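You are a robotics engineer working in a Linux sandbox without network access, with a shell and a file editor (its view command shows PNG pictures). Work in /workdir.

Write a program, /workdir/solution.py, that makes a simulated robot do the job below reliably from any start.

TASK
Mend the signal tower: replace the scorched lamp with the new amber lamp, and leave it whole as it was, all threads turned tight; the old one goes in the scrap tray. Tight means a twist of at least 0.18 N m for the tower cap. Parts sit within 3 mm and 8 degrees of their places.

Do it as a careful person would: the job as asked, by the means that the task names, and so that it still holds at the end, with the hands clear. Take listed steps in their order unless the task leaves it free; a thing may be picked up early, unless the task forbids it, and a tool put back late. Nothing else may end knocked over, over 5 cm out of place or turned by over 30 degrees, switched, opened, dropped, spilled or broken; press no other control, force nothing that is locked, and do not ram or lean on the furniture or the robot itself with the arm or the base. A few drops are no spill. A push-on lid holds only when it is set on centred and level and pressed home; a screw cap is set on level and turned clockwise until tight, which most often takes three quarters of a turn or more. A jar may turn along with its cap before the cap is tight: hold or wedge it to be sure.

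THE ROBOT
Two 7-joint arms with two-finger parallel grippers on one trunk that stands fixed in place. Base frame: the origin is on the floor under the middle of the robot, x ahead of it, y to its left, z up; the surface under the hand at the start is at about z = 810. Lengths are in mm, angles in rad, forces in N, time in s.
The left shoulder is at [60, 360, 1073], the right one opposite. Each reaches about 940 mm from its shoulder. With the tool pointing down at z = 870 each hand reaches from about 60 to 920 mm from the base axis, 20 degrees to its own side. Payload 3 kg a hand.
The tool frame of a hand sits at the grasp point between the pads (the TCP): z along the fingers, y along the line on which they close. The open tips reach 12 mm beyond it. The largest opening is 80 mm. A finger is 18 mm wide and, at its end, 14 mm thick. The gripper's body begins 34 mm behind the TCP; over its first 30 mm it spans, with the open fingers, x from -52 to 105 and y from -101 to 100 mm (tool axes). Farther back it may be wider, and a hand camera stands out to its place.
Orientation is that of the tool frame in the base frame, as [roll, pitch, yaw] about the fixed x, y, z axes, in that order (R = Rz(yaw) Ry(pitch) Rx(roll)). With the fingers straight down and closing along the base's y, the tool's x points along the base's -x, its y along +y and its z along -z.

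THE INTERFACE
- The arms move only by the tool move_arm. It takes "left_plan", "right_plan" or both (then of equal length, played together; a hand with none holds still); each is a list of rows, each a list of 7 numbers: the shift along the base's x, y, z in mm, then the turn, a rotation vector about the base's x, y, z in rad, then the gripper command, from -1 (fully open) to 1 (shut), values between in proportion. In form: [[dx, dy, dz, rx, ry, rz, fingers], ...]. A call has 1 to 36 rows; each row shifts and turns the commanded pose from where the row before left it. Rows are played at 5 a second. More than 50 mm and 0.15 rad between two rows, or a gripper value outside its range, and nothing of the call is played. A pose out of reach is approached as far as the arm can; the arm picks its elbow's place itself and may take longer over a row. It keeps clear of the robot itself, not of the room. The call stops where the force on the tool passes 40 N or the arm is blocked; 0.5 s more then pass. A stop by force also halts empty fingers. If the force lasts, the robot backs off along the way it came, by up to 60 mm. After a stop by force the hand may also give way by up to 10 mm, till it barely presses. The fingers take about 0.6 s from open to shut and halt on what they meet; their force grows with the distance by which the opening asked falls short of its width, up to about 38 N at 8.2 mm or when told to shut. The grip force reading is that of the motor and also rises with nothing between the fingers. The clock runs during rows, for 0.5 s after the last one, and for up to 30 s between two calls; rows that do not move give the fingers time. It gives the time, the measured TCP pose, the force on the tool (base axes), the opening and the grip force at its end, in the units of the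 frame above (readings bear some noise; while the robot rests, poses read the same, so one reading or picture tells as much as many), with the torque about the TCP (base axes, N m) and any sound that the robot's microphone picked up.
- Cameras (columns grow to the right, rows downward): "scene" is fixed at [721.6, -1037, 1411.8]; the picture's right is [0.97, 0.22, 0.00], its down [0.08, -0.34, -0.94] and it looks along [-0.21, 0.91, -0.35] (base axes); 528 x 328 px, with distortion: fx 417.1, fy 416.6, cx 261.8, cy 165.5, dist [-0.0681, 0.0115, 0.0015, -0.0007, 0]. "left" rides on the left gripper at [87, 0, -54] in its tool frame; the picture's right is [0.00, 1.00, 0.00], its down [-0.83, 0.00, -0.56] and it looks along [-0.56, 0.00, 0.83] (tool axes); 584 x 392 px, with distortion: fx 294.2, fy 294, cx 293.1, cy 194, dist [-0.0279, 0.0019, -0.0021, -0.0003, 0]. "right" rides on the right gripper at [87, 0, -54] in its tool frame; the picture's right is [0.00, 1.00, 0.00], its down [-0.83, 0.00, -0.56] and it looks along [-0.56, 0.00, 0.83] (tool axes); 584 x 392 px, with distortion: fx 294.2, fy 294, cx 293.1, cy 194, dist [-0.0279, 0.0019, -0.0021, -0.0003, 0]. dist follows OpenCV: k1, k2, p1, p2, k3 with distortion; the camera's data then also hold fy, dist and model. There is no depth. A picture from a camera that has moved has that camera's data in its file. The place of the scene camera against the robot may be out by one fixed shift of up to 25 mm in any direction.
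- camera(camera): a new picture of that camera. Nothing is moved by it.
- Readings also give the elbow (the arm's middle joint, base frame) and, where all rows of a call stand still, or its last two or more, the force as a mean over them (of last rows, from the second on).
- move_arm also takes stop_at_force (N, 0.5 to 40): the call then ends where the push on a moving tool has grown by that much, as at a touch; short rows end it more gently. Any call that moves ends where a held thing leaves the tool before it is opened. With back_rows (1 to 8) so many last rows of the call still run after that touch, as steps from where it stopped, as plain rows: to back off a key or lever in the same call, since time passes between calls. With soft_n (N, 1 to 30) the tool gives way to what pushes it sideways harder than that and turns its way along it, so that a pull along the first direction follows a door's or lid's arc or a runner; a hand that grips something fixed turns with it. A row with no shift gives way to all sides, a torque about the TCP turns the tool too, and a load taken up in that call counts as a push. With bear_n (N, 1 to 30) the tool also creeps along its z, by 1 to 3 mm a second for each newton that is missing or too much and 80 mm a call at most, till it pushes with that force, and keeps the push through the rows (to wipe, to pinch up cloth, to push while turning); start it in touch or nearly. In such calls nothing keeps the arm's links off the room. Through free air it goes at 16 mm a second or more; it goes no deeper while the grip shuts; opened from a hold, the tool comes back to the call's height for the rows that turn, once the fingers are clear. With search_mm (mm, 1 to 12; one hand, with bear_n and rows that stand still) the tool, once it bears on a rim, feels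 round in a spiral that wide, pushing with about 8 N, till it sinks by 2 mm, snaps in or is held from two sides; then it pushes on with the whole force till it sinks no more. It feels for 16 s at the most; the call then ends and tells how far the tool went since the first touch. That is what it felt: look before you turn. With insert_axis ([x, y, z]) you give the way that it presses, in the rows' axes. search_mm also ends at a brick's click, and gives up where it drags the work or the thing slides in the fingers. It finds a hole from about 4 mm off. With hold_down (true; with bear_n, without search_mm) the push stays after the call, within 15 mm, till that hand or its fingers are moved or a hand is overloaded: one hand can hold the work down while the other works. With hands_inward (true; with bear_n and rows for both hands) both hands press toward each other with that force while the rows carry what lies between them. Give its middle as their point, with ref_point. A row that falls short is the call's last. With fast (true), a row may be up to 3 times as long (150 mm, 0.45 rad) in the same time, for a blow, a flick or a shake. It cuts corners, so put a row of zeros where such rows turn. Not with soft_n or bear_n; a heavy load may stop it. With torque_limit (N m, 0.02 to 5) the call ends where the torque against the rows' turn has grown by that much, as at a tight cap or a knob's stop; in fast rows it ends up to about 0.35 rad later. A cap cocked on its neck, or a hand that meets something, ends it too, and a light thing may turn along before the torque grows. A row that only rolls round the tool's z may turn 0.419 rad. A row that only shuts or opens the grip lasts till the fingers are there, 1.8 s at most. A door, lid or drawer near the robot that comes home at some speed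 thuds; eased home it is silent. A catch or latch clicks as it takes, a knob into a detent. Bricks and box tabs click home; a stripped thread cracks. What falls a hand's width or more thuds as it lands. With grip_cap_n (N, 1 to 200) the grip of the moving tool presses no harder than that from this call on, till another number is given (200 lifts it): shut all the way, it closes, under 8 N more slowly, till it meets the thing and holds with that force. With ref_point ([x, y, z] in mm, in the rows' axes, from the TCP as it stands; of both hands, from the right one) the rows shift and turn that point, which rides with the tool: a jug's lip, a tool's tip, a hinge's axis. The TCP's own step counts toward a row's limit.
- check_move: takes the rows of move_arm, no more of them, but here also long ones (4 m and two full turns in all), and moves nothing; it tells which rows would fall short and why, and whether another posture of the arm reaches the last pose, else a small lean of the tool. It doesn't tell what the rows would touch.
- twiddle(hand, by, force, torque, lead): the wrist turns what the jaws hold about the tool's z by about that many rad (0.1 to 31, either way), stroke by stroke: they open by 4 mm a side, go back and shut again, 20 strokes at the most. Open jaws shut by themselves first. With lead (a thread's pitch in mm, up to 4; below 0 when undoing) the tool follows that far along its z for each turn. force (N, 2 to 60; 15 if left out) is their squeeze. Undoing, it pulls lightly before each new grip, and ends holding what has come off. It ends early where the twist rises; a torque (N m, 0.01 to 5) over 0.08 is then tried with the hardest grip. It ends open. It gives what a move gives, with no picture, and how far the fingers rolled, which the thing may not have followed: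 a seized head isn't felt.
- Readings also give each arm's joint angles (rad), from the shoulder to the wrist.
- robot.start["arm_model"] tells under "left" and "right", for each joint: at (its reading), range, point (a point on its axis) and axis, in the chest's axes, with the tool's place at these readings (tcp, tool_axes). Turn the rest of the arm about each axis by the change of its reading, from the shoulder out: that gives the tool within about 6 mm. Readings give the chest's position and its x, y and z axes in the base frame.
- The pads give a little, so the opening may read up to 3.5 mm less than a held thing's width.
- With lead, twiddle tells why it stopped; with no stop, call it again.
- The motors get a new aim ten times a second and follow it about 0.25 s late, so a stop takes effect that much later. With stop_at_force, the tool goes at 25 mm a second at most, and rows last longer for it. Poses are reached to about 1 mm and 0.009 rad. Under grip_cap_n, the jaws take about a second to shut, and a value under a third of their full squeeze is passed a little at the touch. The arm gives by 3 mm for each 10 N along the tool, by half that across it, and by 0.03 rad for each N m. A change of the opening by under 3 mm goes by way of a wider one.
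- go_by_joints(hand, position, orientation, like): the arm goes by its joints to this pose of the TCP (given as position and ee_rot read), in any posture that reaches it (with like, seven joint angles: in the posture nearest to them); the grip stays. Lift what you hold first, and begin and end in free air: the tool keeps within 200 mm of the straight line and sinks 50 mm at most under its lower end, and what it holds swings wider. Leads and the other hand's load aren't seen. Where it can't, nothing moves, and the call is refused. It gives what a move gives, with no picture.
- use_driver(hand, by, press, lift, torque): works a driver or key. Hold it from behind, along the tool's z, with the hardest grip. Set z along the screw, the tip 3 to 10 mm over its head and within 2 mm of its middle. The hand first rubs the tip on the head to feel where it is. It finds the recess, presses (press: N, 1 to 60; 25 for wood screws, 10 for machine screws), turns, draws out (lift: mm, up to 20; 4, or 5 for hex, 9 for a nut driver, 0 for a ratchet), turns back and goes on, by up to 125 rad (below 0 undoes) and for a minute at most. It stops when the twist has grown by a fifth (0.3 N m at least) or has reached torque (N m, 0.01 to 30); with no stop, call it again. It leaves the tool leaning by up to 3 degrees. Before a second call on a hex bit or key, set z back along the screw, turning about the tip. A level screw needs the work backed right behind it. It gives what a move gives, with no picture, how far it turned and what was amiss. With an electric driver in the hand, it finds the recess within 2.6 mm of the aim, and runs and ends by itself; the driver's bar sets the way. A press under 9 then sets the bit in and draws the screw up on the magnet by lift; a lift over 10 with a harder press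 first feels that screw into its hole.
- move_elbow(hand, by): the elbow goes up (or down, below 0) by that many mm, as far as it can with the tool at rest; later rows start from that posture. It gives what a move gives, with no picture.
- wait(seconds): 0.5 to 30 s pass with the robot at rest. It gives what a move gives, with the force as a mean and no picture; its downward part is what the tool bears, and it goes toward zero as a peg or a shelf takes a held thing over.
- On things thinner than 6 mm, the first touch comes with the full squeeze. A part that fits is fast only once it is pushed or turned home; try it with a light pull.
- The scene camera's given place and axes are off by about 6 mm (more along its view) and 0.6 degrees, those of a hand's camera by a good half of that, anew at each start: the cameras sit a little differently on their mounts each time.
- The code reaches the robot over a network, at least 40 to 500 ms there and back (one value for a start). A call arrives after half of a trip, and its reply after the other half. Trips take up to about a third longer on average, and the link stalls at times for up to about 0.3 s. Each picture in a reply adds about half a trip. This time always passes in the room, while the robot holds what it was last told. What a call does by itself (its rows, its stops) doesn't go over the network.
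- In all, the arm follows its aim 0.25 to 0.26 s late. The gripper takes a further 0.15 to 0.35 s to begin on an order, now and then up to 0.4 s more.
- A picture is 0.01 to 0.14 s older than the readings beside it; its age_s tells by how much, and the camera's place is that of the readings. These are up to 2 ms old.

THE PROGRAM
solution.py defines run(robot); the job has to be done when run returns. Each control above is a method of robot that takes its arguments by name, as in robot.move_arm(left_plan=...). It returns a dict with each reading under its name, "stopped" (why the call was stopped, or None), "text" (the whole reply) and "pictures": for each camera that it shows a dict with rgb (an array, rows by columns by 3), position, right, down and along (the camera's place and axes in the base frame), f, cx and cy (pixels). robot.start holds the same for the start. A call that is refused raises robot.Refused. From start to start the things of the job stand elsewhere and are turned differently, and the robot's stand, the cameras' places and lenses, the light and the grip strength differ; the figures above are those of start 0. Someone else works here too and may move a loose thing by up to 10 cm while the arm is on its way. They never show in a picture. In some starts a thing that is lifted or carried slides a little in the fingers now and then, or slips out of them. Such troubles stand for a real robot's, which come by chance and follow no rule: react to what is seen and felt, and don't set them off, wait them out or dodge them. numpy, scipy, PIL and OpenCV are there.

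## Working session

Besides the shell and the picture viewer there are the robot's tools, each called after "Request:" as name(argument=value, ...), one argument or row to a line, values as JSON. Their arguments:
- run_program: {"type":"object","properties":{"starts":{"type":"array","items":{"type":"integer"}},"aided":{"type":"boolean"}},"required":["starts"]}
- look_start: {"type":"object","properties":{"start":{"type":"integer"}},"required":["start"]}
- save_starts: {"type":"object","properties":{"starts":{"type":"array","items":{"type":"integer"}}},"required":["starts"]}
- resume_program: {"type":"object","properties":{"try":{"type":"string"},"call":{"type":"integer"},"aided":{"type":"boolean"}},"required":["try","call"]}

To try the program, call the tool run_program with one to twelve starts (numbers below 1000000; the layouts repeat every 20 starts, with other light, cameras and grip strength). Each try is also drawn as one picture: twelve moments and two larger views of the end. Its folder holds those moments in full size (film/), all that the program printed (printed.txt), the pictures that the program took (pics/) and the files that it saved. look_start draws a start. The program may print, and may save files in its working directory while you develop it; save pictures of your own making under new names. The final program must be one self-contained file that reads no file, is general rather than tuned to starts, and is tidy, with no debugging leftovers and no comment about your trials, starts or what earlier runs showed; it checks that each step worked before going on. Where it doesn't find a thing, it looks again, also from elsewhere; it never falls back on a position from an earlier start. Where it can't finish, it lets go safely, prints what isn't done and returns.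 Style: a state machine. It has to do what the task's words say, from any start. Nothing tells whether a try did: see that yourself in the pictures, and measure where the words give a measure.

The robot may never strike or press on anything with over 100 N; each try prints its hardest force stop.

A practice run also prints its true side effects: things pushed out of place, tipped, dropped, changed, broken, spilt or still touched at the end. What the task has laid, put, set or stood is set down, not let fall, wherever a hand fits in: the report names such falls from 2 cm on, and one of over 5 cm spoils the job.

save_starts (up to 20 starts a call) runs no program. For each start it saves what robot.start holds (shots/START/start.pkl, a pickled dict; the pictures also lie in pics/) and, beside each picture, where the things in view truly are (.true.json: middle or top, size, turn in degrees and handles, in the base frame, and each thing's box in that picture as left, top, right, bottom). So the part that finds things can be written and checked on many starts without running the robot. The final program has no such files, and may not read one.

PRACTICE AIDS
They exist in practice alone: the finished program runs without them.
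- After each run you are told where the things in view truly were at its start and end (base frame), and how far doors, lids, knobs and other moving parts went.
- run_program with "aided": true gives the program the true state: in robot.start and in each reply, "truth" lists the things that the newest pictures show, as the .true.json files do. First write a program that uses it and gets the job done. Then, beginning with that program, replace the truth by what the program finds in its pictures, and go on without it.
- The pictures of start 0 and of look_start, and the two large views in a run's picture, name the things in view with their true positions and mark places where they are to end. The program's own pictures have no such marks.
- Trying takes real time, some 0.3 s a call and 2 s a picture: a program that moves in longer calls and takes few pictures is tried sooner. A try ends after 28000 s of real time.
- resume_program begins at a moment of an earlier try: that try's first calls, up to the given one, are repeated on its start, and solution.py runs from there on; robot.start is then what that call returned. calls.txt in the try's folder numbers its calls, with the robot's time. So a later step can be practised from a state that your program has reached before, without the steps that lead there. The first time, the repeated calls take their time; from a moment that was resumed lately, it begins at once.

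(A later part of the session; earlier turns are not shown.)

View /workdir/runs/042_start141/film.png

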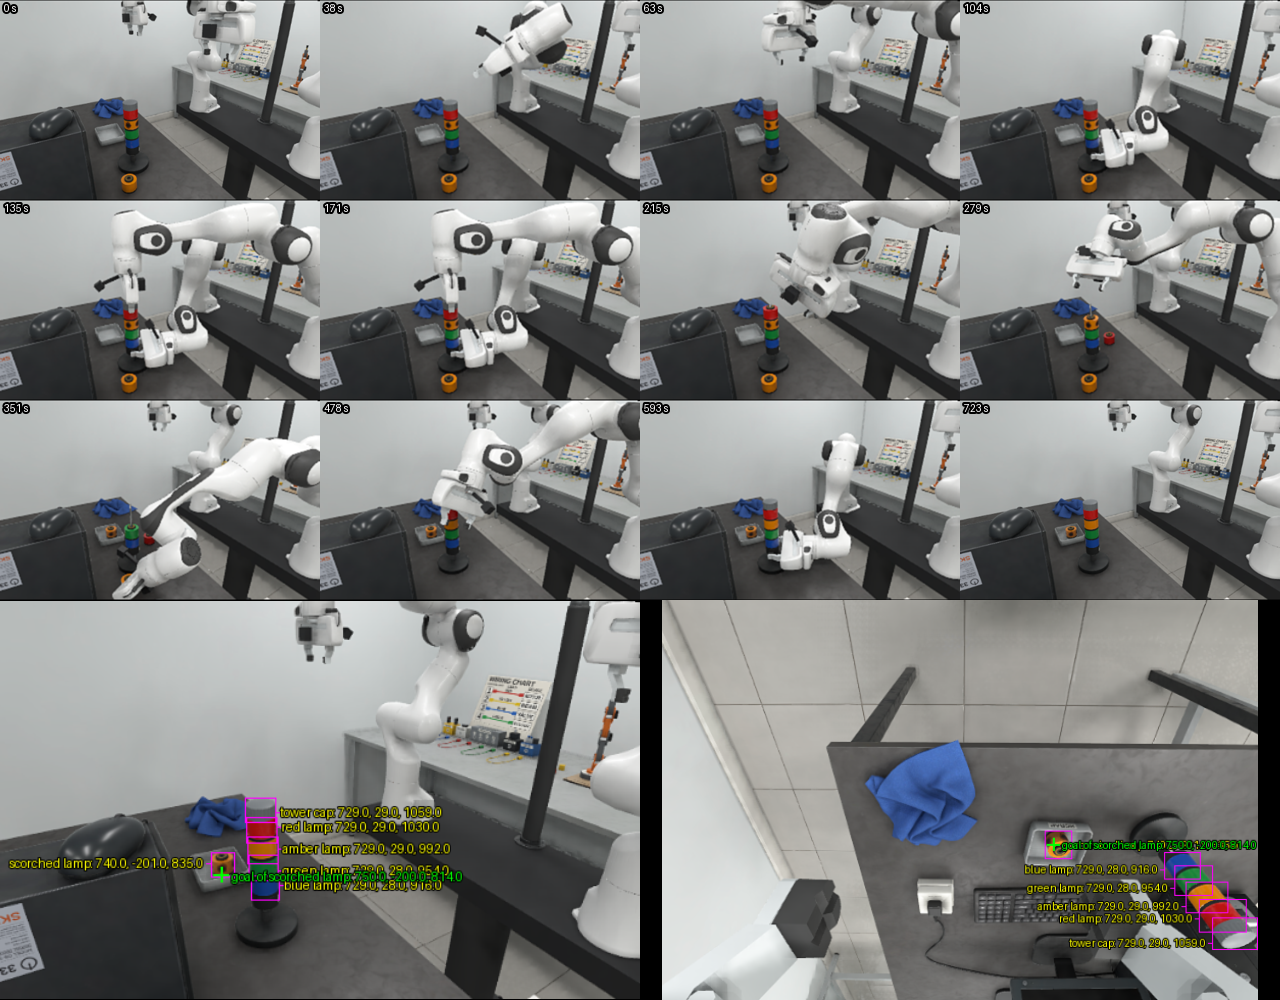

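View /workdir/runs/042_start146/film.png

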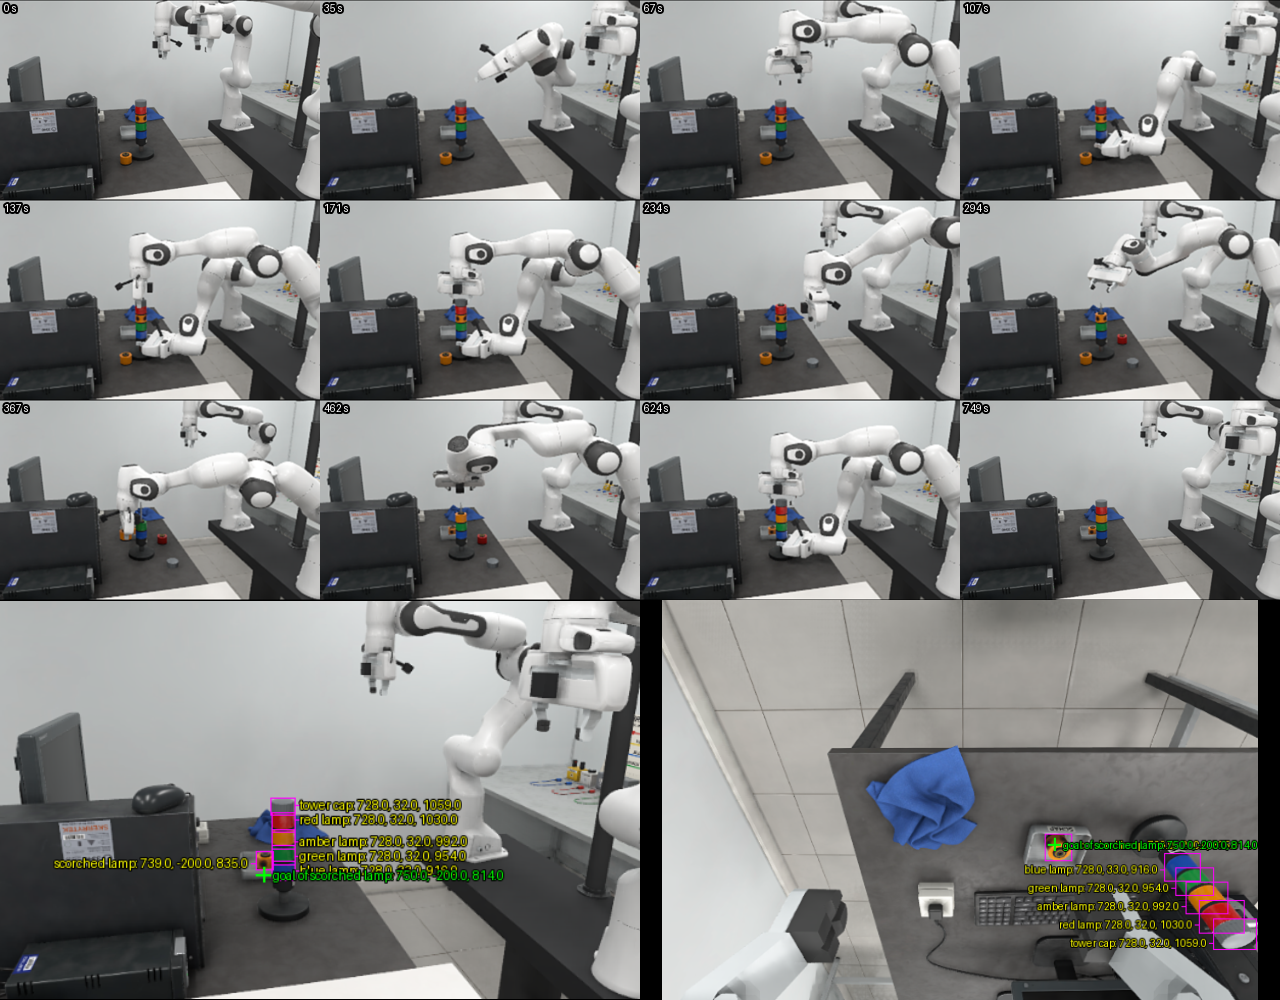

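```bash
cd /workdir; python3 - <<'E'
from PIL import Image, ImageDraw
import glob
ns=[119,125,131,264,270,360]
im=Image.new('RGB',(584*3,392*2))
for i,n in enumerate(ns):
    p=Image.open(glob.glob(f'runs/042_start141/pics/{n}_*.png')[0]).convert('RGB'); ImageDraw.Draw(p).text((5,5),str(n),fill=(255,255,0)); im.paste(p,(584*(i%3),392*(i//3)))
im.save('/tmp/m141.png')
E
md5sum solution.py runs/042_start141/solution.py; wc -l solution.py; grep -nE 'open\(|pickle|truth|import os|TODO|start [0-9]|trial' solution.py; awk 'length>120' solution.py | wc -l; python3 -m pyflakes solution.py 2>&1 | head
```

```text
fc26882c9eae749c299ac29aabc50912  solution.py
fc26882c9eae749c299ac29aabc50912  runs/042_start141/solution.py
1838 solution.py
0
python3.13: No module named pyflakes
```

View /tmp/m141.png

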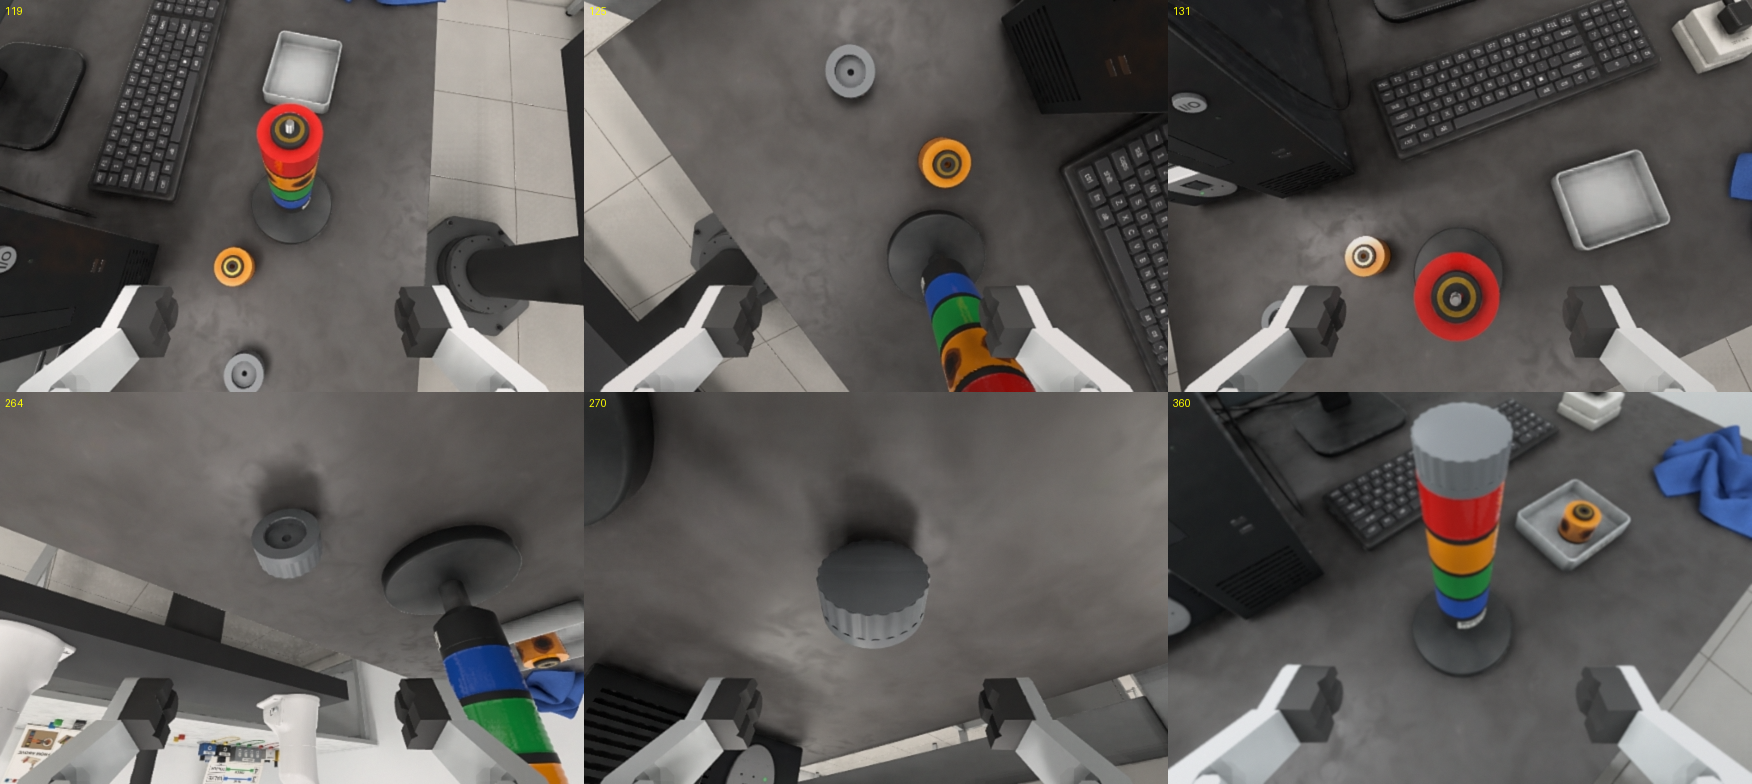

